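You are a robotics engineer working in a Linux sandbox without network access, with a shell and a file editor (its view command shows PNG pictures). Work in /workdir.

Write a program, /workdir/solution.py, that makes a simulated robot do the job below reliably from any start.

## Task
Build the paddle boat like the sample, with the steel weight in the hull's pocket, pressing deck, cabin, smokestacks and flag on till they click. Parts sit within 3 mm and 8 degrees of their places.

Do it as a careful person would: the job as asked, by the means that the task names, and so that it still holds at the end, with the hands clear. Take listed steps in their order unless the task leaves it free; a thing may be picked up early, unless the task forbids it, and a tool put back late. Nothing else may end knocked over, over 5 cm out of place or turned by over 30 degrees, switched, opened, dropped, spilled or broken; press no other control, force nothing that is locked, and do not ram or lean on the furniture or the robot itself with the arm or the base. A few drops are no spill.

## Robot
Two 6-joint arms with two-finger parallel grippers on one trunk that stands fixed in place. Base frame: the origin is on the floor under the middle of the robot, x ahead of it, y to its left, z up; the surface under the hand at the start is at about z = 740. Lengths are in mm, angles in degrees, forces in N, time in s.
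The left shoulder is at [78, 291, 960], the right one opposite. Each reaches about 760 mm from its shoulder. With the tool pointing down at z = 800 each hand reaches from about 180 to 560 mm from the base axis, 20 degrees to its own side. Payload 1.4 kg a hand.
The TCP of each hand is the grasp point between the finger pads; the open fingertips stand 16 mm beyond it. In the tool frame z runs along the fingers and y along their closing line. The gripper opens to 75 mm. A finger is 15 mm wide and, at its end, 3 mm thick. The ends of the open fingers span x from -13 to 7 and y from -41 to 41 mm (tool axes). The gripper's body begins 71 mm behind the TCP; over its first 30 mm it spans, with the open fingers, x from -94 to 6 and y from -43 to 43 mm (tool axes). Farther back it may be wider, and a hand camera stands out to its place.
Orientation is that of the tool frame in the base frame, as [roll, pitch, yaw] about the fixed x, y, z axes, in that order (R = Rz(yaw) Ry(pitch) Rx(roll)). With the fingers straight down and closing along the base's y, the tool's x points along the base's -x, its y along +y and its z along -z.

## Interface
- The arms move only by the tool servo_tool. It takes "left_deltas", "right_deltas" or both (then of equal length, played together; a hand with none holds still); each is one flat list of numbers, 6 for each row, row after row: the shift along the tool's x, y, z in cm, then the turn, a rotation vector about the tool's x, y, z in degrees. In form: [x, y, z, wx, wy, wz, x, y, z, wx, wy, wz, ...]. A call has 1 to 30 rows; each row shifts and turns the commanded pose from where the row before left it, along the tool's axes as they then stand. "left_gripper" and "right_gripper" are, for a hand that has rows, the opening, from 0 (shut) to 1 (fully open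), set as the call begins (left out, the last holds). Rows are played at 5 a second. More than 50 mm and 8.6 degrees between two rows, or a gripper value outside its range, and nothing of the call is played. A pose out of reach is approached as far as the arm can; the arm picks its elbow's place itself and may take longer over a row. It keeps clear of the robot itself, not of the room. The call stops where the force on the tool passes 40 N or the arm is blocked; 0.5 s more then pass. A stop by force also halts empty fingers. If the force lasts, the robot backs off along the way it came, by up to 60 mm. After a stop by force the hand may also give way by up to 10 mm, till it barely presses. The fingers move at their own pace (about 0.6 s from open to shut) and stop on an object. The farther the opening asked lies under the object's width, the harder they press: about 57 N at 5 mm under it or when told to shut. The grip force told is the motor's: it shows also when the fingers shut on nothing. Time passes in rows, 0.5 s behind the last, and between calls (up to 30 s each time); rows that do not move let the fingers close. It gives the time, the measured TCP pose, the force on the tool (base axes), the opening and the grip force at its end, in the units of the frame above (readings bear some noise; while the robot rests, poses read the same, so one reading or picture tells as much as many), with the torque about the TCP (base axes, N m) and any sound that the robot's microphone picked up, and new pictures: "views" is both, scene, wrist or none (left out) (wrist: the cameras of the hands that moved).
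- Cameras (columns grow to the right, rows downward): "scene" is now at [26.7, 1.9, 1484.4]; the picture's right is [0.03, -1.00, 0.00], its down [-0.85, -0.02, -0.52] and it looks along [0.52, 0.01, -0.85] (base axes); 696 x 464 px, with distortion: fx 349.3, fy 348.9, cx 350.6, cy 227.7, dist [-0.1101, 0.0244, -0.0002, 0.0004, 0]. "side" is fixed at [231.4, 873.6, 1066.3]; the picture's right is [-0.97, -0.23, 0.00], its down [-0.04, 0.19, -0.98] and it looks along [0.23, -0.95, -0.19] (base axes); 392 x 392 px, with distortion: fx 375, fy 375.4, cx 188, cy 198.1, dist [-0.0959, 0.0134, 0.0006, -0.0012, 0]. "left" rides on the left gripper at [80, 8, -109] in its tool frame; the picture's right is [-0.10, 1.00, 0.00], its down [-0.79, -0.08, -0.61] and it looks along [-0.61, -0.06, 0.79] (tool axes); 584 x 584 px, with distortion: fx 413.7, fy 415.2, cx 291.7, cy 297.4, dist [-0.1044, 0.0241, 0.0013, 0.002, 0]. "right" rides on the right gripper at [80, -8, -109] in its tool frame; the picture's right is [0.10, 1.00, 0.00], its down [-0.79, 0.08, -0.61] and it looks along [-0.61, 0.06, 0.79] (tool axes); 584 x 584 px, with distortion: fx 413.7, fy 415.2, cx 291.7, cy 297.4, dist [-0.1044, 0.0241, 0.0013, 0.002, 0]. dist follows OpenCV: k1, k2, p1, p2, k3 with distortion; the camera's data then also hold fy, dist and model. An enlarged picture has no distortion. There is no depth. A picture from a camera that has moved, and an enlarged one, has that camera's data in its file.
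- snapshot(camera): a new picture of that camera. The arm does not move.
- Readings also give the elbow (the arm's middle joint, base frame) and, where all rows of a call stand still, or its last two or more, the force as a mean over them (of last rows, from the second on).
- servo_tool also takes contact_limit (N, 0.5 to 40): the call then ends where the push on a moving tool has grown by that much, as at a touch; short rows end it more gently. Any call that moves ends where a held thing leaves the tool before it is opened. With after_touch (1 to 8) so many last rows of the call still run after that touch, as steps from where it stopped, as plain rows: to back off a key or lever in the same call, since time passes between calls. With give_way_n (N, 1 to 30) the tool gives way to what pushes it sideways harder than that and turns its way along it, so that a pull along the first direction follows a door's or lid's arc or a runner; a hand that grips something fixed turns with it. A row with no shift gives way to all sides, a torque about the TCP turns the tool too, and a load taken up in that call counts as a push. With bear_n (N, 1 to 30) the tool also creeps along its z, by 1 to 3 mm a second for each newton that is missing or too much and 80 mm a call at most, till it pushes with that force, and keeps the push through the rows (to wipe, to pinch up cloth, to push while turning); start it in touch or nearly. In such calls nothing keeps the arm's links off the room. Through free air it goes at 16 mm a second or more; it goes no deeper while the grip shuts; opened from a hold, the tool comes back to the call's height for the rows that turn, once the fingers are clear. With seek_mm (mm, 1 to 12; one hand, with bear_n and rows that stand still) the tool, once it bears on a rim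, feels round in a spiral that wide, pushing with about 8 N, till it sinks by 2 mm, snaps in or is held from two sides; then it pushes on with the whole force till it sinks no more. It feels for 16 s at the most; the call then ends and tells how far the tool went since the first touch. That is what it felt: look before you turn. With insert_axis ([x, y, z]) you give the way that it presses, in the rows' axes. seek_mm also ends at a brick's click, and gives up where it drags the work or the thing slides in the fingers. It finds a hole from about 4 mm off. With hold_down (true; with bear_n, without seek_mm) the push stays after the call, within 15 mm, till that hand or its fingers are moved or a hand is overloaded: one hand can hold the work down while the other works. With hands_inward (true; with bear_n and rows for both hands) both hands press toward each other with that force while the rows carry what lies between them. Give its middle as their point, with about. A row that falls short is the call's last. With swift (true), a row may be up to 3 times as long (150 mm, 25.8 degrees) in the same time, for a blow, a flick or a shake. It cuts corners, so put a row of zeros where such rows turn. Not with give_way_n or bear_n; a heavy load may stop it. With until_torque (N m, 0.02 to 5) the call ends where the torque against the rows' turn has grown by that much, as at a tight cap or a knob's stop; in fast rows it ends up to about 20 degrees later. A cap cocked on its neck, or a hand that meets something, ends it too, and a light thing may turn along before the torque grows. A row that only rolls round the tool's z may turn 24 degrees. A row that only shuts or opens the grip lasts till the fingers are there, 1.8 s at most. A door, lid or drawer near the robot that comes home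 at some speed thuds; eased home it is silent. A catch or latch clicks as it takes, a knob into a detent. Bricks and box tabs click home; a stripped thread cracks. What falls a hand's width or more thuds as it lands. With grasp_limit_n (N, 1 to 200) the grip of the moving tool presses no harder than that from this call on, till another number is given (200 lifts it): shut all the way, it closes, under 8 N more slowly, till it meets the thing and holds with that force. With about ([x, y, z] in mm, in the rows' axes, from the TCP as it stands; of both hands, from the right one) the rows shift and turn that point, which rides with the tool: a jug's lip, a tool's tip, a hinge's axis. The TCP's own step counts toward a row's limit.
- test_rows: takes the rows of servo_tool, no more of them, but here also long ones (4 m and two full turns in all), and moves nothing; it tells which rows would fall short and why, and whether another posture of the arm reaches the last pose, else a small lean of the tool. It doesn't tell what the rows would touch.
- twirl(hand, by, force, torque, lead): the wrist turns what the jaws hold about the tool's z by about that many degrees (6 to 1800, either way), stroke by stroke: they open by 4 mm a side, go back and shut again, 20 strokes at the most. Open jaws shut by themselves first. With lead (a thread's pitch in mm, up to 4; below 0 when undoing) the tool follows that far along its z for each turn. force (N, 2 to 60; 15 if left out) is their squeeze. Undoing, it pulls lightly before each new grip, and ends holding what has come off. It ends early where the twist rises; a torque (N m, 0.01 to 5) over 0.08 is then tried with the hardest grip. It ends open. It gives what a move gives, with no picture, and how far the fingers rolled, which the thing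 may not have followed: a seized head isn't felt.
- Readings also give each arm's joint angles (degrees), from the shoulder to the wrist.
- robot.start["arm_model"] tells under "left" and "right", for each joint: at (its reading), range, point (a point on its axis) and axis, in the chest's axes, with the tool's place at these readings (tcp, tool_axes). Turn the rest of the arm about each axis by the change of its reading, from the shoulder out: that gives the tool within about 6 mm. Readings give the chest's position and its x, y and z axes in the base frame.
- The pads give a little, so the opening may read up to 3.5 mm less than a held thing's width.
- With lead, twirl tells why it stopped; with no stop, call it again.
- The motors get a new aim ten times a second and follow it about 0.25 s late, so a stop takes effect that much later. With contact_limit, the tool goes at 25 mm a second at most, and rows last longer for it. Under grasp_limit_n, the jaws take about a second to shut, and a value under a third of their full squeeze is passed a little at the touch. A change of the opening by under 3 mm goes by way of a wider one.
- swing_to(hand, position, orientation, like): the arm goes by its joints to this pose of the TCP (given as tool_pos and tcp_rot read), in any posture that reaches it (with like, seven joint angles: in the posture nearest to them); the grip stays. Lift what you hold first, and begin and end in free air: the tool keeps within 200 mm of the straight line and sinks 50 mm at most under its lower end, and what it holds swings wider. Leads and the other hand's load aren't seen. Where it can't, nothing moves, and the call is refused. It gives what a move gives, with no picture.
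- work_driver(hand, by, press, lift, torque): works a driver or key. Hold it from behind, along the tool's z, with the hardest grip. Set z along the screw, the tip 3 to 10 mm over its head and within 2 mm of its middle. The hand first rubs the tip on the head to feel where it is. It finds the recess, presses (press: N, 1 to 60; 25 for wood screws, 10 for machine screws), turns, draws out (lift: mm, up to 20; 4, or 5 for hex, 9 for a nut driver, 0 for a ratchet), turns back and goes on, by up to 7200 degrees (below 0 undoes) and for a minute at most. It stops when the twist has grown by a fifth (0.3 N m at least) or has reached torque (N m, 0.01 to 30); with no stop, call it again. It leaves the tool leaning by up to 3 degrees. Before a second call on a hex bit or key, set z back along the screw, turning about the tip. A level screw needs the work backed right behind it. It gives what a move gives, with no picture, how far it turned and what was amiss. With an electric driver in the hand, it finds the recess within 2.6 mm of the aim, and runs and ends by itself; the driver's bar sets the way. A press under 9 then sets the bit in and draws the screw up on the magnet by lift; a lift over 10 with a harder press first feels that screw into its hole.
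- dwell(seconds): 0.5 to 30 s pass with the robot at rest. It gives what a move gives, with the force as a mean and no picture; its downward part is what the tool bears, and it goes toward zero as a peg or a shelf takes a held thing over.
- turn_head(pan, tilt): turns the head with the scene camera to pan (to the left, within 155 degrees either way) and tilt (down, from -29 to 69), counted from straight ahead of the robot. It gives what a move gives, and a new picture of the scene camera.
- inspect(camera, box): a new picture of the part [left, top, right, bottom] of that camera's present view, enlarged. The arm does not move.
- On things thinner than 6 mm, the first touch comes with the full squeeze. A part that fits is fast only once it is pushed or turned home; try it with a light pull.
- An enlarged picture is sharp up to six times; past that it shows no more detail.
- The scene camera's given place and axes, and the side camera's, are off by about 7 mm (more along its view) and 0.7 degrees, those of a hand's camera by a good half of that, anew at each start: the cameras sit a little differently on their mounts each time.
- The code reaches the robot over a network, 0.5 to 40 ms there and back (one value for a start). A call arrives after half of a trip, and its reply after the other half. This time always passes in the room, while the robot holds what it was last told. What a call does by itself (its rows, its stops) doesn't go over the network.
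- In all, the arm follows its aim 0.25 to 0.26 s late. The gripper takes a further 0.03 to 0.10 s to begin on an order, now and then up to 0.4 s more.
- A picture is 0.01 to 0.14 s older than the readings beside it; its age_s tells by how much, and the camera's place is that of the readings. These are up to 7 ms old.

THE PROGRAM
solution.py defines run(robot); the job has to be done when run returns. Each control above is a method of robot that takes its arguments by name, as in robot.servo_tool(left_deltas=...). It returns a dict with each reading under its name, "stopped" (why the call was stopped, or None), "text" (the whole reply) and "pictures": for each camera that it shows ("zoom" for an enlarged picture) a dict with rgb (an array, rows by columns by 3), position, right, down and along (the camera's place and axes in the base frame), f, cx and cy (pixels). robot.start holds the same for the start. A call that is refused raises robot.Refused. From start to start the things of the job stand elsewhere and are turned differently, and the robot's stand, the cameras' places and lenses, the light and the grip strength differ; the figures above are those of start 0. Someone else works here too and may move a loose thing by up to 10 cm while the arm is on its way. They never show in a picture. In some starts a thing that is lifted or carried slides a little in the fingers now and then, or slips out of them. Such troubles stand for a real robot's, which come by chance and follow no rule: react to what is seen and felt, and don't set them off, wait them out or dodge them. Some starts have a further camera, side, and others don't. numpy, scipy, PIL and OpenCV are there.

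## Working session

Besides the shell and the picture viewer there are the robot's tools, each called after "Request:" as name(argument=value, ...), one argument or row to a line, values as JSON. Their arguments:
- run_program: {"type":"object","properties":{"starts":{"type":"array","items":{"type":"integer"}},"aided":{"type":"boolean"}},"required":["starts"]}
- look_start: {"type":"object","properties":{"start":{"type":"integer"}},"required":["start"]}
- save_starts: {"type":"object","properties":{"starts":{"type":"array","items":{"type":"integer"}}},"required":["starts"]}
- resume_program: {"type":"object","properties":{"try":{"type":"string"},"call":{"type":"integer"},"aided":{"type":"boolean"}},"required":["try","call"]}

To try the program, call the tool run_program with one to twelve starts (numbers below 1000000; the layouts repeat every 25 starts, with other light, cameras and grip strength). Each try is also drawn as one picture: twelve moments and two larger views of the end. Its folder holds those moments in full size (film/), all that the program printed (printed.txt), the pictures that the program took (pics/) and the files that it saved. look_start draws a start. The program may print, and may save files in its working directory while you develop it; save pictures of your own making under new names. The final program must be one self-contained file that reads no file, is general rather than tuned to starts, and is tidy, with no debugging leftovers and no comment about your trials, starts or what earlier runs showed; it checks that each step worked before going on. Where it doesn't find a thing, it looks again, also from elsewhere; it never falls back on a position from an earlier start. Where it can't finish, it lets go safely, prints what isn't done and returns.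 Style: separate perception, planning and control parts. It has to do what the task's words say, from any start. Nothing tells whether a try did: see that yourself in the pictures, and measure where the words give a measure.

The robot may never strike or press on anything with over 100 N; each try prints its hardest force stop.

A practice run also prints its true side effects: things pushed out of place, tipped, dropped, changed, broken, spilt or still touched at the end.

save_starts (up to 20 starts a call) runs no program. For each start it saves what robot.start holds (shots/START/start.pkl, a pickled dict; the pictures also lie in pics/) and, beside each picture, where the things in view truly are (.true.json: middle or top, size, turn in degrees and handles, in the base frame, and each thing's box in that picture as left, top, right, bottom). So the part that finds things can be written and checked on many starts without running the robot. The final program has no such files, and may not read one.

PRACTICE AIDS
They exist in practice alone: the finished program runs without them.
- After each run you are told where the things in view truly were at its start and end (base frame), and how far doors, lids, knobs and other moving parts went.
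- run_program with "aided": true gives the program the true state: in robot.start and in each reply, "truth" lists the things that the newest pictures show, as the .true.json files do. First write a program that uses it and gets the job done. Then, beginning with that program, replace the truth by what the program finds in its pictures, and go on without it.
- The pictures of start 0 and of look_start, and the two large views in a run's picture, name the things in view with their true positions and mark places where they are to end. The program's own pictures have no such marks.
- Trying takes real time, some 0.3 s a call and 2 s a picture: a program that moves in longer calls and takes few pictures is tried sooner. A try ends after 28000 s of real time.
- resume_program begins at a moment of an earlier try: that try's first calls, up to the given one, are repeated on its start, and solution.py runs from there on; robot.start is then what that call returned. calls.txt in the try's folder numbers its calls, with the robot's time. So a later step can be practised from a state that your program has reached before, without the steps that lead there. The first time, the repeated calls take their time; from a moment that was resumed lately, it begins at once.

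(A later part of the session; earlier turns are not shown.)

```bash
cd /workdir; sed -n 1,520p dev/task.py
```

```text
from eyes import *
from plan import *
from contextlib import suppress

TRIES = 9
RUB_FORCES = (0.8, 1.3)
PRESS_FORCES = (3.0, 5.0, 7.0, 9.0, 12.0, 15.0, 19.0)


class Builder:
    """Does the job, step by step."""

    def __init__(self, robot):
        self.rig = Rig(robot)
        self.eyes = Eyes(self.rig)
        self.arms = []

    @property
    def scene(self):
        return self.eyes.scene

    @property
    def clicked(self):
        """Whether one more part has clicked on than the boat has so far."""
        return self.rig.clicks > self.scene.clicks()

    def park(self, arm):
        if np.abs(arm.q - PARKED).max() > 3.0:
            self.travel(arm, PARKED)
        if arm.adrift:
            arm.anchor()

    def park_all(self):
        for arm in self.arms:
            self.park(arm)

    def travel(self, arm, goal, opening=None):
        """Takes an arm to joint angles by a free way, with the other arm parked; the narrower the way, the slower."""
        for other in self.arms:
            if other is not arm and goal is not PARKED:
                self.park(other)
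        legs, margin = Space(self.scene, self.arms).route(arm, goal, max(arm.opening, opening or 0.0), arm.held)
        log("route", len(legs), margin)  # dev
        arm.follow(legs, margin if arm.held is None else 0.8 * margin, opening)
        arm.bias = np.eye(4)

    def prepare(self):
        for arm in self.rig.arms.values():
            arm.follow([[PARKED]], opening=75.0)
            arm.anchor()
        self.eyes.survey()
        for hand, arm in self.rig.arms.items():
            start = self.rig.robot.start
            arm.model = ArmModel(hand, self.scene.base, inverse(read_pose(start, hand)) @ reported_pose(start["pictures"][hand]))
        for arm in self.rig.arms.values():
            self.arms.append(arm)
            if not self.calibrate(arm):
                self.park(arm)
                self.arms.remove(arm)

    def calibrate(self, arm):
        """Shows the hull to the hand's camera from several sides; tells whether the arm can be used."""
        seen, tried = 0, []
        while seen < 3 and len(tried) < 6:
            views = viewpoints(Space(self.scene, self.arms), arm, np.array([0, 0, 14.0]), 200.0 if seen else 250.0, 15.0 if seen else 30.0)
            if not views:
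                break
            q = max((view[0] for view in views[:12]), key=lambda q: min((np.linalg.norm(q - other) for other in tried), default=0))
            tried.append(q)
            self.travel(arm, q)
            seen += self.eyes.sight_boats(arm, first=not seen)
        log("calibrated", arm.hand, seen, arm.model.errors)  # dev
        return seen >= 2

    def locate(self, kind, seat):
        """The nearest loose part of a kind, if there is one; where none is known, the head and then the hands look."""
        def known():
            return min((part for part in self.scene.loose if part.kind is kind), key=lambda part: gap(part.pose, seat)[0], default=None)

        for spacing in (115.0, 95.0):
            if not known():
                self.park_all()
                self.eyes.survey()
            if not known():
                self.look_at(HULL.centre, kind)
            spots, unseen = list(table_points(spacing)), self.eyes.unseen
            while spots and not known():
                spot = spots.pop(int(np.argmax([(np.linalg.norm(unseen - spot, axis=1) < 90).sum() for spot in spots])))
                unseen = unseen[np.linalg.norm(unseen - spot, axis=1) > 90]
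                self.look_at(spot, kind)
        return known()

    def look_at(self, spot, kind, lost=None):
        """Looks for a part around a spot with the hand that has the steepest view of it."""
        space = Space(self.scene, self.arms)
        views = [(ray[2], arm, q) for arm in self.arms for q, ray in viewpoints(space, arm, spot, 230.0, 40.0)[:2]]
        for _, arm, q in sorted(views, key=lambda view: view[0]):
            with suppress(Setback):
                self.travel(arm, q, 75.0)
                return self.eyes.search(arm, kind, lost)

    def peer(self, arm, part):
        """Takes a hand to where its camera sees as much as it can of a part in or behind the boat."""
        views = viewpoints(Space(self.scene, self.arms), arm, part.middle, 180.0, 15.0)
        if views:
            self.travel(arm, min((q for q, _ in views), key=lambda q: round(4 * self.scene.hidden(part, arm.model.eye(q)))))

    def confirm(self, arm, part, spread=None):
        """Makes sure that a loose part lies about where it is thought to."""
        if not self.eyes.sight(arm, part, spread):
            self.eyes.search(arm, part.kind, lost=part)
            raise Setback(f"the {part.kind.name} is not where it was")

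    def grasp(self, transfer, part):
        """Goes to a part and shuts the fingers on it."""
        arm, grip = transfer.arm, transfer.grip
        planned = part.pose
        twin = inverse(planned) @ transfer.pick.pose

        def tool(back=0.0):
            return part.pose @ twin @ grip.pose @ shift(z=-back)

        arm.bias = np.eye(4)
        if self.scene.hidden(part, arm.model.eye(arm.joints(tool(STANDOFF)))) > HIDDEN / 2:
            self.peer(arm, part)
            self.confirm(arm, part)
        self.travel(arm, arm.joints(tool(STANDOFF)), transfer.pick.opening)
        for back in (STANDOFF - 12.0, 0.0):
            self.confirm(arm, part)
            if gap(planned, part.pose)[0] > 10.0 or gap(planned, part.pose)[1] > 14.0:
                raise Setback(f"the {part.kind.name} lies otherwise than planned")
            arm.line(tool(back), pace=9.0, tolerance=None if back else 1.3)
        arm.grip(0.0)
        log("gripped", arm.opening, grip.width)  # dev
        if not -4.5 < arm.opening - grip.width < 0.3:
            arm.grip(transfer.pick.opening)
            arm.line(tool(STANDOFF), pace=8.0)
            self.eyes.search(arm, part.kind, lost=part)
            raise Setback(f"the grip on the {part.kind.name} failed")
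        self.scene.loose.remove(part)
        slid = np.clip((inverse(arm.tool) @ tool())[:3, 3], -3.0, 3.0) * [1, 0, 1]
        arm.held, arm.width = Part(part.kind, shift(*slid) @ inverse(grip.pose)), grip.width

    def check_held(self, arm, seat):
        """Looks at the held part; returns how far it is from its seat."""
        if not (arm.holding and self.eyes.sight_held(arm, seat)):
            raise Setback(f"the {arm.held.kind.name} does not show in the hand")
        return -arm.miss(seat @ inverse(arm.held.pose), arm.held.pose[:3, 3])

    def carry(self, arm, seat, height):
        """Lifts the held part and brings it over a seat."""
        arm.line(shift(z=14.0) @ arm.tool, pace=6.0)
        arm.bias = np.eye(4)
        self.travel(arm, arm.joints(shift(z=height) @ seat @ inverse(arm.held.pose)))

    def line_up(self, arm, seat):
        """Brings the held part a little over its fit, so that sinking will take it in; returns how far over."""
        part, kind = arm.held, arm.held.kind
        pitch, yaw = max(0.3, 0.6 * np.radians(kind.shape.high[0])), 0.0 if kind.axis == 2 else np.radians(kind.shape.radius)
        weights = np.array([1, 1, 0.2 * kind.play, 0.3, pitch, yaw])

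        def left():
            return arm.aim(shift(z=kind.lead) @ seat @ inverse(part.pose), part.pose[:3, 3], kind.hover)

        for _ in range(6):
            if max(np.linalg.norm(left()[0] * weights), abs(left()[0][2]), 1.8 * np.linalg.norm(left()[0][3:5])) > 3.5:
                slope = arm.jacobian(part.pose[:3, 3])[:3, 1]
                arm.line(shift(*(kind.hover * slope / slope[2] + [0, 0, kind.lead])) @ seat @ inverse(part.pose), pace=6.0)
            arm.settle(left, weights, 0.8 * kind.play)
            height = self.check_held(arm, seat)[2] - kind.lead
            log("lined", height, left()[0])  # dev
            if np.linalg.norm(left()[0] * weights) < kind.play:
                break
        return max(height, 0.0)

    def feel_rim(self, arm, seat):
        """Rests the held weight on its pocket's rim. In a steep view, that tells its distance from the camera."""
        part = arm.held
        rim = shift(*np.copysign(4.0, arm.tool[:2, 2])) @ seat
        arm.sink(self.line_up(arm, rim) + 7.0, part.pose[:3, 3])
        rise = np.clip(part.kind.lead - self.check_held(arm, rim)[2], -4.5, 4.5)
        steep = ramp(unit(arm.eye - seat[:3, 3])[2], 0.35, 0.6)
        part.felt = along_sight(arm.tool @ part.pose, arm.eye, rise) * [steep, steep, 1] @ arm.tool[:3, :3]
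        part.pose = shift(*part.felt) @ part.pose
        log("felt", rise, self.check_held(arm, seat), arm.force)  # dev

    def corner_in(self, arm, seat):
        """Starts the weight in its pocket, which has no chamfer: one corner first, which is then slid into the pocket's."""
        kind = arm.held.kind
        self.feel_rim(arm, seat)
        for x, y, cocked in (corner_starts(Space(self.scene, self.arms), arm, seat) * 6)[:6]:
            arm.line(shift(z=7.0) @ arm.tool, pace=4.0)
            arm.sink(self.line_up(arm, cocked) + 5.0, arm.held.pose[:3, 3])
            point = arm.held.pose[:3, 3]
            arm.shove([(0, 3.0 * y, 0), (3.0 * x, 0, 0), (0, 3.0 * y, 0), (x, y, 0)], point)
            arm.push([x, y, -1.5], point, seat @ inverse(arm.held.pose), pace=1.0)
            off = self.check_held(arm, seat)
            log("sunk", 0.8, np.array([x, y]), off, arm.force)  # dev
            if off[2] < kind.lead - kind.bite:
                return seat
        arm.line(shift(z=7.0) @ arm.tool, pace=4.0)
        raise Setback(f"the {kind.name} does not go in")

    def engage(self, arm, seat):
        """Gets the held part started in its fit; returns the seat as it was felt."""
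        kind = arm.held.kind
        aim = Aim(seat[:3, 3] - arm.eye, kind.play)
        for _ in range(8):
            spot = aim.best()
            arm.sink(self.line_up(arm, shift(*spot) @ seat) + 4.0, arm.held.pose[:3, 3])
            for force in RUB_FORCES + (None,):
                if self.clicked:
                    return shift(*spot) @ seat
                off = self.check_held(arm, seat)
                log("sunk", force, spot, off, arm.force)  # dev
                if off[2] < kind.lead - kind.bite:
                    return shift(*spot) @ seat
                aim.missed(off[:2])
                if force is None or np.linalg.norm(off[:2] - spot) > 3.0:
                    break
                arm.sink(1.5, arm.held.pose[:3, 3])
                arm.rub(force, arm.held.pose[:3, 3])
            arm.line(shift(z=6.0) @ arm.tool, pace=4.0)
        raise Setback(f"the {kind.name} does not go in")

    def lower(self, arm, seat):
        """Lowers the held part to the middle of a loose fit."""
        point = arm.held.pose[:3, 3]
        arm.line(shift(z=-1.5) @ seat @ inverse(arm.held.pose), pace=2.5)
        for _ in range(3):
            off = self.check_held(arm, seat)
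            log("lowered", off, arm.force)  # dev
            if arm.held.kind is AXLE and np.linalg.norm(off[:2]) > 1.7:
                arm.line(shift(z=3.0) @ arm.tool, pace=2.5)
                arm.settle(lambda: arm.aim(seat @ inverse(arm.held.pose), point, 2.0), (1, 1, 0.2, 0.3, 0.3, 0.3), 0.8, 5)
            elif off[2] < 1.2:
                return
            arm.sink(4.0, point)
        if arm.held.kind is WEIGHT and off[2] > 2.0:
            raise Setback("the steel weight does not go down")

    def press(self, arm, seat):
        """Lowers the held part into a tight fit and presses harder and harder, till it has clicked."""
        goal, point = seat @ inverse(arm.held.pose), arm.held.pose[:3, 3]
        arm.line(shift(z=-1.5) @ goal, pace=2.5)
        log("lowered", arm.miss(goal, point), arm.force)  # dev
        for force in PRESS_FORCES:
            if not self.clicked:
                arm.push([0, 0, -force], point, goal)
                log("pushed", force, arm.miss(goal, point), arm.force)  # dev
            if not self.clicked and force > 6.0:
                arm.rub(2.0, point)
        arm.push([0, 0, -1.0], point, goal)

    def release(self, arm, stop, seated=False):
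        """Lets go and backs off; returns the part, which then counts as loose."""
        pose = arm.tool @ arm.held.pose @ inverse(stop.pose) @ stop.rest
        part = Part(arm.held.kind, pose if seated else laid(pose, stop.rest))
        arm.held = None
        self.scene.loose.append(part)
        arm.grip(stop.opening)
        arm.line(arm.tool @ shift(z=-STANDOFF), pace=8.0)
        return part

    def look_over(self, arm, part, spread=None):
        """Looks how a part lies that was just let go."""
        if self.scene.hidden(part, arm.eye) > 0.75 * HIDDEN or not self.eyes.sight(arm, part, spread):
            self.peer(arm, part)
            self.confirm(arm, part, spread)

    def put_down(self, arm, stop):
        self.carry(arm, stop.pose, HOVER)
        self.eyes.sight_held(arm, stop.pose)
        arm.line(shift(z=-1.5) @ stop.pose @ inverse(arm.held.pose), pace=4.0)
        self.look_over(arm, self.release(arm, stop))

    def check_seated(self, arm, part, seat):
        """Makes sure that a part is home. A click leaves no doubt of that, except of the way the flag points."""
        kind = part.kind
        if self.clicked and kind is not FLAG:
            return
        self.look_over(arm, part, SET_DOWN)
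        if kind is WEIGHT:
            part.pose = shift(*along_sight(part.pose, arm.eye, np.clip(seat[2, 3] - part.pose[2, 3], -3.0, 3.0))) @ part.pose
        aside, above, angle = seat_error(kind, part.pose, seat)
        log("RESULT", kind.name, part.pose[:3, 3] - seat[:3, 3], angle, "clicked", self.clicked)  # dev
        if kind.clicks and not self.clicked:
            raise Setback(f"the {kind.name} has not clicked on")
        if angle > 7.0 if kind.clicks else np.hypot(aside, above) > 2.3 or angle > 4.0:
            raise Setback(f"the {kind.name} does not sit right")

    def fit_in(self, transfer, part):
        """Takes the part that was just grasped to its seat, and enters it in the boat if it is then home."""
        arm, kind, seat = transfer.arm, part.kind, transfer.drop.pose
        if self.clicked or started(part, seat):
            felt = nearest_twin(kind, arm.tool @ arm.held.pose, seat)
        else:
            self.carry(arm, seat, HOVER + kind.lead)
            self.check_held(arm, seat)
            felt = self.corner_in(arm, seat) if kind is WEIGHT else self.engage(arm, seat)
        if kind.clicks:
            self.press(arm, felt)
        else:
            self.lower(arm, felt)
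        self.eyes.sight_held(arm, seat)
        part = self.release(arm, transfer.drop, seated=True)
        self.check_seated(arm, part, seat)
        self.scene.loose.remove(part)
        self.scene.set_built(self.scene.built + [Part(kind, seat)])

    def recover(self, transfer):
        """After a setback: sets down what the hand still holds, and takes the hand clear."""
        arm = transfer.arm
        if arm.holding and self.clicked:
            self.release(arm, transfer.drop, seated=True)
        elif arm.holding:
            self.put_down(arm, Planner(self.scene, self.arms, arm.held).set_aside(transfer))
        elif arm.held is not None:
            log("LOST", arm.tool @ arm.held.pose[:, 3])  # dev
            arm.held = None
            arm.line(shift(z=30.0) @ arm.tool)
        elif Space(self.scene, self.arms).room(arm, arm.q, arm.tool, arm.opening) < 8.0:
            arm.line(arm.tool @ shift(z=-STANDOFF / 2))
        if arm.adrift:
            self.park(arm)

    def plan(self, part, seat, failed):
        """The part's next transfer; where there is none, the part is looked at more closely."""
        try:
            return Planner(self.scene, self.arms, part, failed).transfer(seat)
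        except Setback:
            self.look_at(part.middle, part.kind, lost=part)
            raise

    def mount(self, kind, seat):
        """Gets a part of a kind into its seat."""
        failed, pending = [], None
        for _ in range(TRIES):
            try:
                if pending is not None:
                    self.recover(pending)
                    pending = None
                checkpoint(self)  # dev
                part = self.locate(kind, seat)
                if part is None:
                    print(f"The {kind.name} is nowhere to be seen.")
                    break
                transfer = pending = self.plan(part, seat, failed)
                log("PLAN", kind.name, transfer.arm.hand, transfer.cost, "final", transfer.final, "w", transfer.grip.width, transfer.pick.opening, transfer.drop.opening, part.middle, "tilt", np.degrees(np.arccos([-(s.pose @ transfer.grip.pose)[2, 2] for s in (transfer.pick, transfer.drop)])))  # dev
                self.grasp(transfer, part)
                if transfer.final:
                    return self.fit_in(transfer, part)
                self.put_down(transfer.arm, transfer.drop)
                pending = None
            except (Setback, ValueError) as setback:
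                log("SETBACK", repr(setback), "" if isinstance(setback, Setback) else __import__("traceback").format_exc())  # dev
                print(f"Setback: {setback}.")
                failed += [pending] if pending is not None else []
        if pending is not None:
            self.recover(pending)
        raise Setback(f"the {kind.name} could not be fitted")

    def build(self):
        if self.scene is None:  # dev
            self.prepare()
        for _ in range(3):
            for kind, seat in self.scene.open_steps():
                self.mount(kind, seat)
            self.park_all()
            self.eyes.review()
            if not self.scene.open_steps():
                return

    def withdraw(self):
        """Lets go of what a hand still holds, as low as it can, and takes the hands clear."""
        for arm in self.arms:
            with suppress(Setback):
                if arm.holding:
                    arm.feel_down()
                    arm.grip(arm.width + 12.0)
                    arm.line(arm.tool @ shift(z=-STANDOFF), pace=8.0)
                arm.held = None
                self.park(arm)


def run(robot):
    builder = Builder(robot)
    try:
        builder.build()
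    except Exception as trouble:
        log("STOPPED", __import__("traceback").format_exc())  # dev
        print(f"Stopped: {trouble}.")
        builder.withdraw()
    steps = BUILD_ORDER if builder.scene is None else builder.scene.open_steps()
    print("Not done: " + ", ".join(kind.name for kind, _ in steps) + "." if steps else "The boat is built.")
```

```bash
cd /workdir; cat dev/head.txt; cat dev/arm.py; cat dev/eyes.py
```

```text
"""Builds the paddle boat.

The head camera finds the hull and the loose parts by fitting shape models to its picture. The hands' cameras then tell
where the soft arms truly are. Each part is grasped, lined up over its fit by sight, lowered, pressed till it clicks if
it is one that does, and checked once it has been let go. Lengths are in mm, angles in degrees and forces in N.
"""
import re
from contextlib import suppress
from copy import copy
from dataclasses import dataclass
from functools import cached_property, lru_cache
from itertools import product

import cv2
import numpy as np
from scipy.spatial import ConvexHull
from kin import *
import re
from devlog import *  # dev


STRETCHED = 30.0    # the elbow angle under which the arm gets hard to steer


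class Setback(Exception):
    """A step did not go as planned."""


class Rig:
    """The robot's controls, its newest readings, and how many parts were heard to click on and not to pop off again."""

    def __init__(self, robot):
        self.robot, self.clicks = robot, 0
        self.arms = {hand: Arm(self, hand, robot.start) for hand in HANDS}

    def call(self, control, **arguments):
        try:
            reply = getattr(self.robot, control)(**arguments)
        except self.robot.Refused as refusal:
            raise Setback(f"{control} was refused: {refusal}")
        log_reply(control, reply)  # dev
        if "left_tool_pos" in reply:
            for arm in self.arms.values():
                arm.read(reply)
        words = re.findall("[a-z]+", reply["text"].lower())
        self.clicks += words.count("snap") + words.count("click") - words.count("pop")
        return reply


def read_pose(reading, hand):
    roll, pitch, yaw = reading[hand + "_tcp_rot"]
    return shift(*reading[hand + "_tool_pos"]) @ turn(2, yaw) @ turn(1, pitch) @ turn(0, roll)


class Arm:
    """Moves one soft arm by its joints. Poses are true ones in the hull's frame, once the arm has its model."""

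    def __init__(self, rig, hand, reading):
        self.rig, self.hand = rig, hand
        self.model, self.bias = None, np.eye(4)
        self.q, self.slack = None, np.zeros(6)
        self.read(reading)
        self.command, self.adrift = self.q.copy(), True
        self.bands = {1: DEAD_BAND.copy(), -1: DEAD_BAND.copy()}
        self.held, self.width = None, 0.0

    def read(self, reading):
        q = np.delete(reading[self.hand + "_joint angles"], 2)
        told, tool = read_pose(reading, self.hand), forward(self.hand, q)
        weights = np.array([0.16] * 3 + [0.85] * 3)    # the joints' noise over the pose's
        J = jacobian(self.hand, q, (0, 0, 0)) * weights[:, None]
        q = q + np.linalg.solve(J.T @ J + np.eye(6), J.T @ (offset(tool, told) * weights))
        if self.q is not None:
            self.slack = np.clip(self.slack + q - self.q, -BACKLASH, BACKLASH)
        self.q, self.opening = q, reading[self.hand + "_opening"]
        self.force = np.array(reading[self.hand + "_contact_force"])

    @property
    def angles(self):
        """The joints beyond their backlash."""
        return self.q - self.slack

    @property
    def holding(self):
        return self.held is not None and self.opening > self.width - 4.5

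    @property
    def tool(self):
        return self.bias @ self.model.tool(self.angles)

    @property
    def eye(self):
        return (self.tool @ self.model.mount)[:3, 3]

    def joints(self, tool):
        """Joint angles for a tool pose. Rather than stretch the arm out, the tool leans outward a little."""
        tool = inverse(self.bias) @ tool
        across = unit(np.cross(tool[:3, 3] - self.model.footing()[:3] @ np.r_[arm_root(self.hand), 1], [0, 0, 1]))
        for lean in np.arange(0.0, 12.0, 0.5):
            q = self.model.joints(frame(rotvec(np.radians(lean) * across) @ tool[:3, :3], tool[:3, 3]))
            if q[2] > STRETCHED and joint_margin(q) > -3.0:
                return q
        raise Setback("a pose is out of reach")

    def send(self, commands, opening=None, rest=1):
        """Plays joint commands as rows, and then rows that stand still."""
        rows, reached = [], []
        last = self.command
        for q in list(commands) + list(commands[-1:]) * rest:
            q = np.clip(q, JOINT_LOW - [0, 0, 6, 0, 0, 0], JOINT_HIGH)
            far, turned = gap(forward(self.hand, last), forward(self.hand, q))
            steps = np.linspace(last, q, 2 + int(max(far / 42.0, turned / 7.8)))
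            for a, b in zip(steps, steps[1:]):
                rows.append(untwist(inverse(forward(self.hand, a)) @ forward(self.hand, b)) * [0.1, 0.1, 0.1, 1, 1, 1])
                reached.append(b)
            last = q
        for k in range(0, len(rows), 30):
            arguments = {self.hand + "_deltas": np.ravel(rows[k:k + 30]).tolist()}
            if opening is not None:
                arguments[self.hand + "_gripper"] = float(np.clip(opening / 75.0, 0, 1))
            reply = self.rig.call("servo_tool", **arguments)
            self.command = reached[k:k + 30][-1]
            if reply["stopped"] or "out of reach" in reply["text"]:
                self.command, self.adrift = self.q.copy(), True
                if "left the tool" in reply["text"]:
                    self.width = np.inf
                raise Setback(reply["stopped"] or "a row was out of reach")

    def anchor(self):
        """In free air: makes the robot's commanded pose, which rows only ever shift, the one that is kept here."""
        M = forward(self.hand, self.command)
        angles = np.degrees([np.arctan2(M[2, 1], M[2, 2]), -np.arcsin(M[2, 0]), np.arctan2(M[1, 0], M[0, 0])])
        self.rig.call("swing_to", hand=self.hand, position=M[:3, 3].tolist(), orientation=angles.tolist(),
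                      like=np.insert(self.command, 2, 0.0).tolist())
        self.adrift = False

    def lead(self, directions):
        """What friction takes from the command of joints that turn these ways."""
        return np.where(directions > 0, self.bands[1], self.bands[-1]) * directions

    def follow(self, legs, pace=35.0, opening=None, rest=1):
        """Goes along legs, each a list of joint angles, easing in and out of each; pace is in mm a row."""
        commands, last, directions = [], self.angles, np.zeros(6)
        for leg in legs:
            way = np.array([last] + list(leg))
            tools = [forward(self.hand, q) for q in way]
            lengths = [max(*np.array(gap(a, b)) / [pace, min(6.5, pace / 3.0)], 1e-6) for a, b in zip(tools, tools[1:])]
            along = np.r_[0, np.cumsum(np.maximum(lengths, np.abs(np.diff(way, axis=0)).max(1) / 7.0))]
            count = int(np.ceil(along[-1] + 1.2 * min(along[-1], 1.0)))
            speeds = np.minimum(1.0, 0.35 * np.minimum(np.arange(count) + 1, count - np.arange(count)))
            for s in np.cumsum(speeds) / speeds.sum() * along[-1]:
                q = np.array([np.interp(s, along, column) for column in way.T])
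                moving = (np.abs(q - last) > 0.04) | ((directions == 0) & (np.abs(way[-1] - way[0]) > 0.08))
                directions = np.where(moving, np.sign(q - last), directions)
                commands.append(q + BACKLASH * directions + self.lead(directions))
                last = q
        start = self.q
        self.send(commands, opening, rest)
        self.note_friction(np.where(np.abs(self.q - start) > 0.3, directions, 0))

    def note_friction(self, directions):
        lag = (self.command - self.q) * directions
        for way, band in self.bands.items():
            usual = (directions == way) & (np.abs(lag - band) < 0.5)
            band[usual] += 0.25 * (lag - band)[usual]

    def straight(self, start, goal):
        """Joint angles along the straight line between two tool poses."""
        count = 1 + int(max(np.array(gap(start, goal)) / [10.0, 4.0]))
        return [self.joints(blend(start, goal, t)) for t in np.linspace(0, 1, count + 1)[1:]]

    def line(self, goal, pace=10.0, tolerance=None):
        """Goes straight to a tool pose; with a tolerance, it then works off what friction left."""
        self.follow([self.straight(self.tool, goal)], pace)
        if tolerance is not None:
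            self.settle(lambda: (self.miss(goal), self.jacobian((0, 0, 0))), (1, 1, 0.7, 0.4, 0.4, 0.4), tolerance, 6)

    def miss(self, goal, point=(0, 0, 0)):
        """What is left to a goal: the shift of a point in the tool's frame, and the turn; in the hull's axes."""
        return offset(self.tool, goal, point)

    def jacobian(self, point):
        return np.kron(np.eye(2), self.model.footing()[:3, :3]) @ jacobian(self.hand, self.q, point)

    def aim(self, goal, point, hover):
        """What would be left to a goal once the shoulder alone had brought a point to its height, and its Jacobian.

        In place of the height it tells how far the point is from hovering that much over the goal."""
        J, miss = self.jacobian(point), self.miss(goal, point)
        sinking = np.outer(J[:, 1], np.eye(6)[2]) / J[2, 1]
        sinking[2, 2] = 0.0
        return miss - sinking @ miss + hover * np.eye(6)[2], J - sinking @ J

    def settle(self, left, weights, tolerance, tries=10):
        """Nudges the joints through their friction till what is left, a miss and its Jacobian, is small."""
        weights, driven = np.asarray(weights, float), np.ones(6, bool)
        for attempt in range(tries + 1):
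            miss, J = left()
            log("    nudge", miss, self.command - self.q)  # dev
            if attempt == tries or np.linalg.norm(miss * weights) < tolerance:
                log("  settle", attempt, miss)  # dev
                return
            step = best_nudge(J * weights[:, None], miss * weights)
            directions = np.sign(step)
            step += np.abs(directions) * (BACKLASH * directions - self.slack)
            band = np.abs(self.lead(directions))
            lag = directions * np.clip((self.command - self.q) * directions, 0.75 * band, 2.0 * band)
            idle, driven = np.where(driven, self.eased(), self.command), directions != 0
            before = self.q  # dev
            self.send([np.where(driven, self.q + lag + step, idle)])
            log("    nudged", np.round(step * 100), np.round((self.q - before) * 100))  # dev

    def eased(self):
        """Commands that leave the joints where they are, well inside their friction."""
        return self.q + 0.3 * (self.command - self.q)

    def sink(self, depth, point):
        """Lowers a point by the shoulder alone, which keeps a truer line than all joints together."""
        start, target = self.eased(), self.eased()
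        start[1] = max(self.command[1], self.q[1] + 0.7 * self.bands[1][1])
        target[1] = max(self.command[1], self.q[1] + self.bands[1][1]) - depth / self.jacobian(point)[2, 1]
        self.send(list(np.linspace(start, target, 2 + int(depth / 2.5))))

    def feel_down(self):
        """Lowers the tool till something stops it."""
        for _ in range(25):
            height = self.tool[2, 3]
            self.follow([self.straight(self.tool, shift(z=-8.0) @ self.tool)], 4.0)
            if self.tool[2, 3] > height - 4.0:
                return

    def beyond(self, force, point):
        """What the commands need on top for a point of the tool to push with a force, in the hull's axes."""
        return push_offset(self.hand, self.q, point, self.model.footing()[:3, :3].T @ np.asarray(force, float))

    def shove(self, forces, point):
        """Adds one force after the other to what a point that rests on something pushes with."""
        stops = [self.command] + [self.command + self.beyond(force, point) for force in forces]
        self.send([a + min(t, 1.0) * (b - a) for a, b in zip(stops, stops[1:]) for t in (0.35, 0.7, 1.05, 1.4)])

    def rub(self, force, point):
        """Pushes a point that rests on something sideways, with a force that goes round twice."""
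        phases = np.linspace(0, 1, 17)[1:]
        sizes = force * np.minimum(0.5 + 0.6 * phases, 6.0 * (1 - phases))
        sides = np.c_[sizes * np.cos(4 * np.pi * phases), sizes * np.sin(4 * np.pi * phases), 0 * phases]
        self.send([self.command + self.beyond(side, point) for side in sides])

    def push(self, force, point, goal, pace=2.5):
        """Makes a point of the tool push with a force once it is at a goal nearby; pace is in degrees a row."""
        target = self.joints(goal) + self.slack + self.beyond(force, point)
        self.send(list(np.linspace(self.command, target, 2 + int(np.abs(target - self.command).max() / pace))[1:]))

    def grip(self, opening):
        self.send([self.command], opening, rest=0)


JOINT_SETS = [[j for j in range(6) if mask >> j & 1] for mask in range(1, 64)]


def best_nudge(J, miss):
    """The small step of a few joints that is expected to leave the least, given that each joint moves jerkily."""
    jerk = (np.array([0.09, 0.12, 0.28, 0.08, 0.1, 0.1]) * np.linalg.norm(J, axis=0)) ** 2
    best = (np.inf, None)
    for joints in JOINT_SETS:
        step = np.zeros(6)
        step[joints] = np.linalg.solve(J[:, joints].T @ J[:, joints] + 0.05 * np.eye(len(joints)), J[:, joints].T @ miss)
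        left = ((miss - J @ step) ** 2).sum() + jerk[joints].sum() + 0.02 * ((J * step) ** 2).sum()
        if left < best[0]:
            best = (left, step)
    return best[1]
from see import *
from arm import *

SEARCH_ORDER = (CABIN, AXLE, STACK, RING, FLAG, DECK, WEIGHT)
HEAD_TILT = 57.0
FAINT, CLOSE_SURE, HELD_SURE = 0.4, 0.48, 0.36     # scores of a fit: worth a closer look, and good enough
HIDDEN = 0.6                                # the hidden share of a part from which on it can't be fitted
HELD = (3.0, 0.7, 3.0, 2.0, 8.0, 2.0)       # how a part may lie between the pads, in the tool's axes
UNMOVED = (0.3, 0.3, 0.3, 0.5, 1.0, 0.5)    # how it may lie if it has not slid since the last look
SEATED = (1.0, 2.0, 0.4, 1.0, 2.0, 1.5)     # how it may lie in a loose fit
SET_DOWN = (2.0, 2.0, 1.2, 4.0, 4.0, 6.0)   # how a part may lie just after it was let go


def table_points(step):
    x, y = np.meshgrid(np.arange(TABLE[0], TABLE[1] - 20, step), np.arange(TABLE[2], TABLE[3] + 1, step))
    return np.c_[x.ravel(), y.ravel(), np.zeros(x.size)]


def corners_of(kind, pose, margin=0.0):
    low, high = kind.shape.low - margin, kind.shape.high + margin
    return apply(pose, [(x, y, z) for x in (low[0], high[0]) for y in (low[1], high[1]) for z in (low[2], high[2])])


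def best_fit(finder, part, spread, carrier=()):
    """Fits a part and the camera, starting from where the part was and, if need be, from around there."""
    kind, camera = part.kind, finder.picture.chain[0]
    starts = [(part.pose, np.zeros(6))]
    if carrier:
        starts += [(part.pose, (0, 0, 0, 0, angle, 0)) for angle in (-15, 15)]
    elif not part.plain:
        view = unit(camera.M[:3, 3] - part.middle)
        starts += [(pose, np.zeros(6)) for pose in propped(kind, part.pose) if (pose @ inverse(part.pose))[:3, 2] @ view > 0.25]
    starts += [(part.pose, aside) for aside in 6.0 * np.vstack([np.eye(3, 6), -np.eye(3, 6)])]
    first, tries = camera.M, []
    for guess, aside in starts:
        camera.M = first
        tries.append((finder.fit(kind, guess, spread, carrier, aside), camera.M, camera.covariance, finder.matches))
        if tries[-1][0].score > (0.62 if part.plain and not carrier else kind.plain):
            break
    seen, camera.M, camera.covariance, finder.matches = max(tries, key=lambda fit: fit[0].score)
    return seen


def outline_support(matches):
    """The share of all the matched outlines that the picture bears out; little outline counts as little support."""
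    lengths = np.array([match.lengths[match.outline].sum() for match in matches])
    return lengths @ [match.support() for match in matches] / (lengths.sum() + 60.0)


class Eyes:
    """Takes the pictures, and from them keeps the scene and the arms' models true. It moves no arm."""

    def __init__(self, rig):
        self.rig, self.scene = rig, None
        self.lenses = rig.robot.start["pictures"]
        self.white = {}
        self.unseen = table_points(20.0)

    def head_view(self, pan):
        return self.rig.call("turn_head", pan=float(pan), tilt=HEAD_TILT)["pictures"]["scene"]

    def find_hull(self):
        """The robot's base in the hull's frame, roughly."""
        for pan in (0, -40, 40):
            data = self.head_view(pan)
            for hull in Finder(Picture(data, white=whiteness(data["rgb"])), [], BOARD_HEIGHT).find(EMPTY_HULL):
                return inverse(hull.pose)
        raise Setback("the hull is not in sight")

    def head_picture(self, base, boat):
        """A sharp picture of the whole bench, placed by the boats, with the base that follows from it."""
        x, y, _ = inverse(base)[:3, 3]
        lens = self.head_view(np.degrees(np.arctan2(y, x)))
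        points = np.vstack([table_points(20.0) + [0, 0, z] for z in (TABLE_TOP, 40.0)])
        pixels = lens_pixels(lens, apply(inverse(base @ reported_pose(lens)), points))
        size = np.array(lens["rgb"].shape[1::-1])
        tile, low, high = size // 4, np.maximum(pixels.min(0), 0), np.minimum(pixels.max(0), size)
        counts = np.ceil((high - low - 10) / (tile - 10)).astype(int)
        tiles = []
        for left in np.linspace(low[0], high[0] - tile[0], counts[0]):
            for top in np.linspace(low[1], high[1] - tile[1], counts[1]):
                corner = np.maximum([left, top], 0).astype(int)
                if ((pixels > corner) & (pixels < corner + tile)).all(1).sum() > 5:
                    tiles.append(self.rig.call("inspect", camera="scene", box=np.r_[corner, corner + tile].tolist())["pictures"]["zoom"])
        picture, base, support = place_head(mosaic(tiles), base, boat)
        log("head", support)  # dev
        if support < 0.4:
            raise Setback("the boat does not look as it should")
        return picture, base

    def survey(self):
        """Finds the loose parts with the head camera. The arms must be parked."""
        if self.scene is None:
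            picture, base = self.head_picture(self.find_hull(), HULL)
            self.scene = Scene(base)
        else:
            picture, _ = self.head_picture(self.scene.base, self.scene.boat)
        scene = self.scene
        earlier, scene.loose = scene.loose, []
        robot = scene.robot_body({hand: arm.q for hand, arm in self.rig.arms.items()})
        finder = Finder(picture, scene.bodies() + [robot])
        for kind in SEARCH_ORDER:
            scene.loose += finder.find(kind, scene.lacking(kind))
        for kind, seat in scene.open_steps()[:1]:
            if scene.lacking(kind):
                seen = finder.fit(kind, seat, SET_DOWN)
                log("at seat", kind.name, seen.score, seen.pose[:3, 3] - seat[:3, 3])  # dev
                scene.loose += [seen] if seen.score > kind.sure else []
        points = table_points(20.0)
        pixels = picture.project(points)
        self.unseen = points[~picture.inside(pixels) | (cast(picture, scene.bodies()[:2] + [robot], pixels)[2] >= 0)]
        for part in earlier:
            if scene.lacking(part.kind) and all(np.linalg.norm(part.middle - other.middle) > 17 for other in scene.loose):
                scene.loose.append(part)
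        log_survey(picture, scene)  # dev

    def review(self):
        """Looks at the boat with the head. A part that a later step has shifted in its loose fit counts as loose again."""
        scene = self.scene
        picture, _ = self.head_picture(scene.base, scene.boat)
        for kind, seat in BUILD_ORDER:
            if kind in (AXLE, RING):
                part = next(part for part in scene.built if part.kind is kind)
                scene.set_built(other for other in scene.built if other is not part)
                finder = Finder(picture, scene.bodies())
                seen = finder.fit(kind, part.pose, SEATED)
                log("REVIEW", kind.name, seen.score, seen.pose[:3, 3] - seat[:3, 3])  # dev
                log_picture("review", picture, finder.matches, False)  # dev
                if seen.score > HELD_SURE and np.hypot(*seat_error(kind, seen.pose, seat)[:2]) < 2.4:
                    scene.set_built(scene.built + [part])
                else:
                    scene.loose.append(seen)

    def hand_bodies(self, arm, camera, matched=False):
        tool = [camera, inverse(arm.model.mount)]
        return ([Body(shape, tool + [shift(y=side * arm.opening / 2)], matched) for side, shape in FINGERS.items()]
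                + [Body(CARRIAGE, tool, False)])

    def hand_picture(self, arm, focus=None):
        """A picture from a hand's camera, enlarged on some points or whole, and that camera's pose to be fitted."""
        expected, covariance, _ = arm.model.expect(arm.angles)
        camera = Pose(expected, covariance)
        camera.M = arm.bias @ expected
        lens = self.lenses[arm.hand]
        if focus is None:
            data = self.rig.call("snapshot", camera=arm.hand)["pictures"][arm.hand]
        else:
            size = lens["rgb"].shape[0]
            pixels = np.clip(lens_pixels(lens, apply(inverse(camera.M), focus)), 0, size)
            half = np.clip(np.ptp(pixels, axis=0).max() / 2, size / 7, size / 2)
            middle = np.clip((pixels.min(0) + pixels.max(0)) / 2, half, size - half)
            corner = (middle - half).astype(int)
            data = self.rig.call("inspect", camera=arm.hand, box=np.r_[corner, corner + int(2 * half)].tolist())["pictures"]["zoom"]
        white = self.white.setdefault(arm.hand, whiteness(data["rgb"]))
        dump_view(data, arm, self, camera)  # dev
        return Picture(data, [camera], white), camera

    def accept(self, arm, camera):
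        """Takes a fitted camera as the truth of where the hand is."""
        log("  camera", untwist(inverse(camera.prior) @ camera.M))  # dev
        arm.model.learn(arm.angles, camera.M, camera.covariance)
        arm.bias = camera.M @ inverse(arm.model.expect(arm.angles)[0])

    def fit_mount(self, arm, picture):
        """Finds how the camera sits on the hand, from the open fingers in its picture."""
        mount = Pose(arm.model.rated_mount, [2.5, 2.5, 4.0, 0.3, 0.3, 0.3])
        chain, picture.chain = picture.chain, [mount]
        matches = align([picture], [Body(shape, [shift(y=side * arm.opening / 2)]) for side, shape in FINGERS.items()]
                        + [Body(CARRIAGE, [UPRIGHT], False)], (25.0, 15.0, 8.0, 5.0))
        log("mount", untwist(inverse(mount.prior) @ mount.M), np.array([100 * m.support(2.5) for m in matches]))  # dev
        log_picture("mount", picture, matches)  # dev
        arm.model.rated_mount, picture.chain = mount.M, chain

    def sight_boats(self, arm, first=False):
        """Learns where the hand is from the boats in its picture; tells whether they were seen well."""
        picture, camera = self.hand_picture(arm)
        if first:
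            self.fit_mount(arm, picture)
            camera = Pose(*arm.model.expect(arm.angles)[:2])
            picture.chain = [camera]
        bodies, hand = self.scene.bodies(matched=True), self.hand_bodies(arm, camera)
        recentre(picture, camera, bodies[:2], hand)
        matches = align([picture], bodies + hand, (20.0, 12.0, 7.0, 4.0, 3.0))
        support = outline_support(matches)
        log("boats", support)  # dev
        log_picture("boats", picture, matches)  # dev
        if support > 0.55:
            self.accept(arm, camera)
        return support > 0.55

    def place_camera(self, arm, picture, screens):
        """Fits a hand's camera to the boats, with some bodies in the way; returns the boats as bodies.

        Where they do not show as expected, the arm's model is doubted and they are sought farther off."""
        camera, boats = picture.chain[0], self.scene.bodies(matched=True)[:2]
        start, reaches = camera.M, scale_at(picture, arm.tool[:3, 3]) * np.array([7.0, 4.0, 2.0, 1.0])
        matches = align([picture], boats + screens, reaches[2:], 250)
        best = (outline_support(matches), camera.M, camera.information, arm.model)
        doubted = arm.model.doubted()
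        for by_colour in (False, True):
            if matches and best[0] < 0.65:
                camera.M, camera.information = start, np.linalg.inv(doubted.expect(arm.angles)[1])
                if by_colour:
                    recentre(picture, camera, boats, screens)
                support = outline_support(align([picture], boats + screens, reaches, 250))
                if support > max(best[0] + 0.12, 0.45):
                    best = (support, camera.M, camera.information, doubted)
        log("  placed", best[0], best[3] is doubted, untwist(inverse(start) @ best[1]))  # dev
        support, camera.M, camera.information, arm.model = best
        return self.scene.bodies(matched=support > 0.25)[:2]

    def finder(self, arm, focus, part):
        """A finder for one part, loose or held, in an enlarged picture from a hand's camera."""
        picture, camera = self.hand_picture(arm, focus)
        others = self.scene.bodies(part)[2:] + self.hand_bodies(arm, camera)
        own = Body(part.kind.shape, [camera, inverse(arm.model.mount), part.pose], False) if part is arm.held else part.body()
        return Finder(picture, self.place_camera(arm, picture, others + [own]) + others)

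    def sight(self, arm, part, spread=None):
        """Fits a part that is not in the hand, starting from where it was; tells whether it is there.

        One that the boat hides is taken to be there."""
        finder = self.finder(arm, corners_of(part.kind, part.pose, 14.0 if spread is None else 25.0), part)
        if self.scene.hidden(part, arm.eye) > HIDDEN:
            return self.take(arm, finder, part, Part(part.kind, part.pose, 1.0), CLOSE_SURE)
        return self.take(arm, finder, part, best_fit(finder, part, spread), CLOSE_SURE)

    def sight_held(self, arm, seat):
        """Fits the part in the hand, together with the boat under it; tells whether it is there."""
        part, kind = arm.held, arm.held.kind
        placed = Part(kind, arm.tool @ part.pose)
        finder = self.finder(arm, np.vstack([corners_of(kind, placed.pose, 8.0), corners_of(kind, seat, 24.0)]), part)
        camera = finder.picture.chain[0]
        carrier = [camera, inverse(arm.model.mount)]
        guess = Part(kind, shift(*-part.felt) @ part.pose, 1.0)
        if self.scene.hidden(placed, arm.eye) > HIDDEN / 2:
            seen = guess
        elif not part.score:
            seen = best_fit(finder, guess, HELD, carrier)
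        else:
            seen = finder.fit(kind, guess.pose, UNMOVED, carrier)
            if seen.score < part.score - 0.15 or np.any(np.array(gap(seen.pose, guess.pose)) > (0.4, 1.2)):
                slid = best_fit(finder, guess, HELD, carrier)
                seen = slid if slid.score > seen.score + 0.05 else seen
        return self.take(arm, finder, part, Part(kind, shift(*part.felt) @ seen.pose, seen.score), HELD_SURE)

    def take(self, arm, finder, part, seen, least):
        """Takes a sighting as the truth about a part and the hand, if it is good enough."""
        log("sight", part.kind.name, seen.score, untwist(inverse(part.pose) @ seen.pose), np.array([100 * m.support() for m in finder.matches]))  # dev
        log_picture(part.kind.name, finder.picture, finder.matches)  # dev
        if seen.score > least:
            part.pose, part.score = unspun(part.kind, seen.pose, part.pose), seen.score
            part.plain |= seen.score > part.kind.plain
            self.accept(arm, finder.picture.chain[0])
        return seen.score > least

    def search(self, arm, kind, lost=None):
        """Looks for a part of a kind in the whole of a hand's picture; enters it in the scene if a closer look agrees."""
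        picture, camera = self.hand_picture(arm)
        if lost in self.scene.loose:
            self.scene.loose.remove(lost)
        self.place_camera(arm, picture, self.scene.bodies()[2:] + self.hand_bodies(arm, camera))
        picture.chain = [camera.M]
        bodies = self.scene.bodies() + self.hand_bodies(arm, camera.M)
        log_picture("search", picture, [])  # dev
        for level in (None,) + self.scene.levels() * bool(picture.inside(picture.project(HULL.centre))):
            spread = level and LEANING
            for part in Finder(picture, bodies, level).find(kind, 2, FAINT, spread):
                log("search", level, kind.name, part.score, part.middle)  # dev
                if level is None or box_gap(part.middle[:2], HULL.low[:2], HULL.high[:2]) < 5.0:
                    finder = self.finder(arm, corners_of(kind, part.pose, 14.0), part)
                    if self.take(arm, finder, part, best_fit(finder, part, spread), kind.sure):
                        return self.scene.loose.append(part)
```

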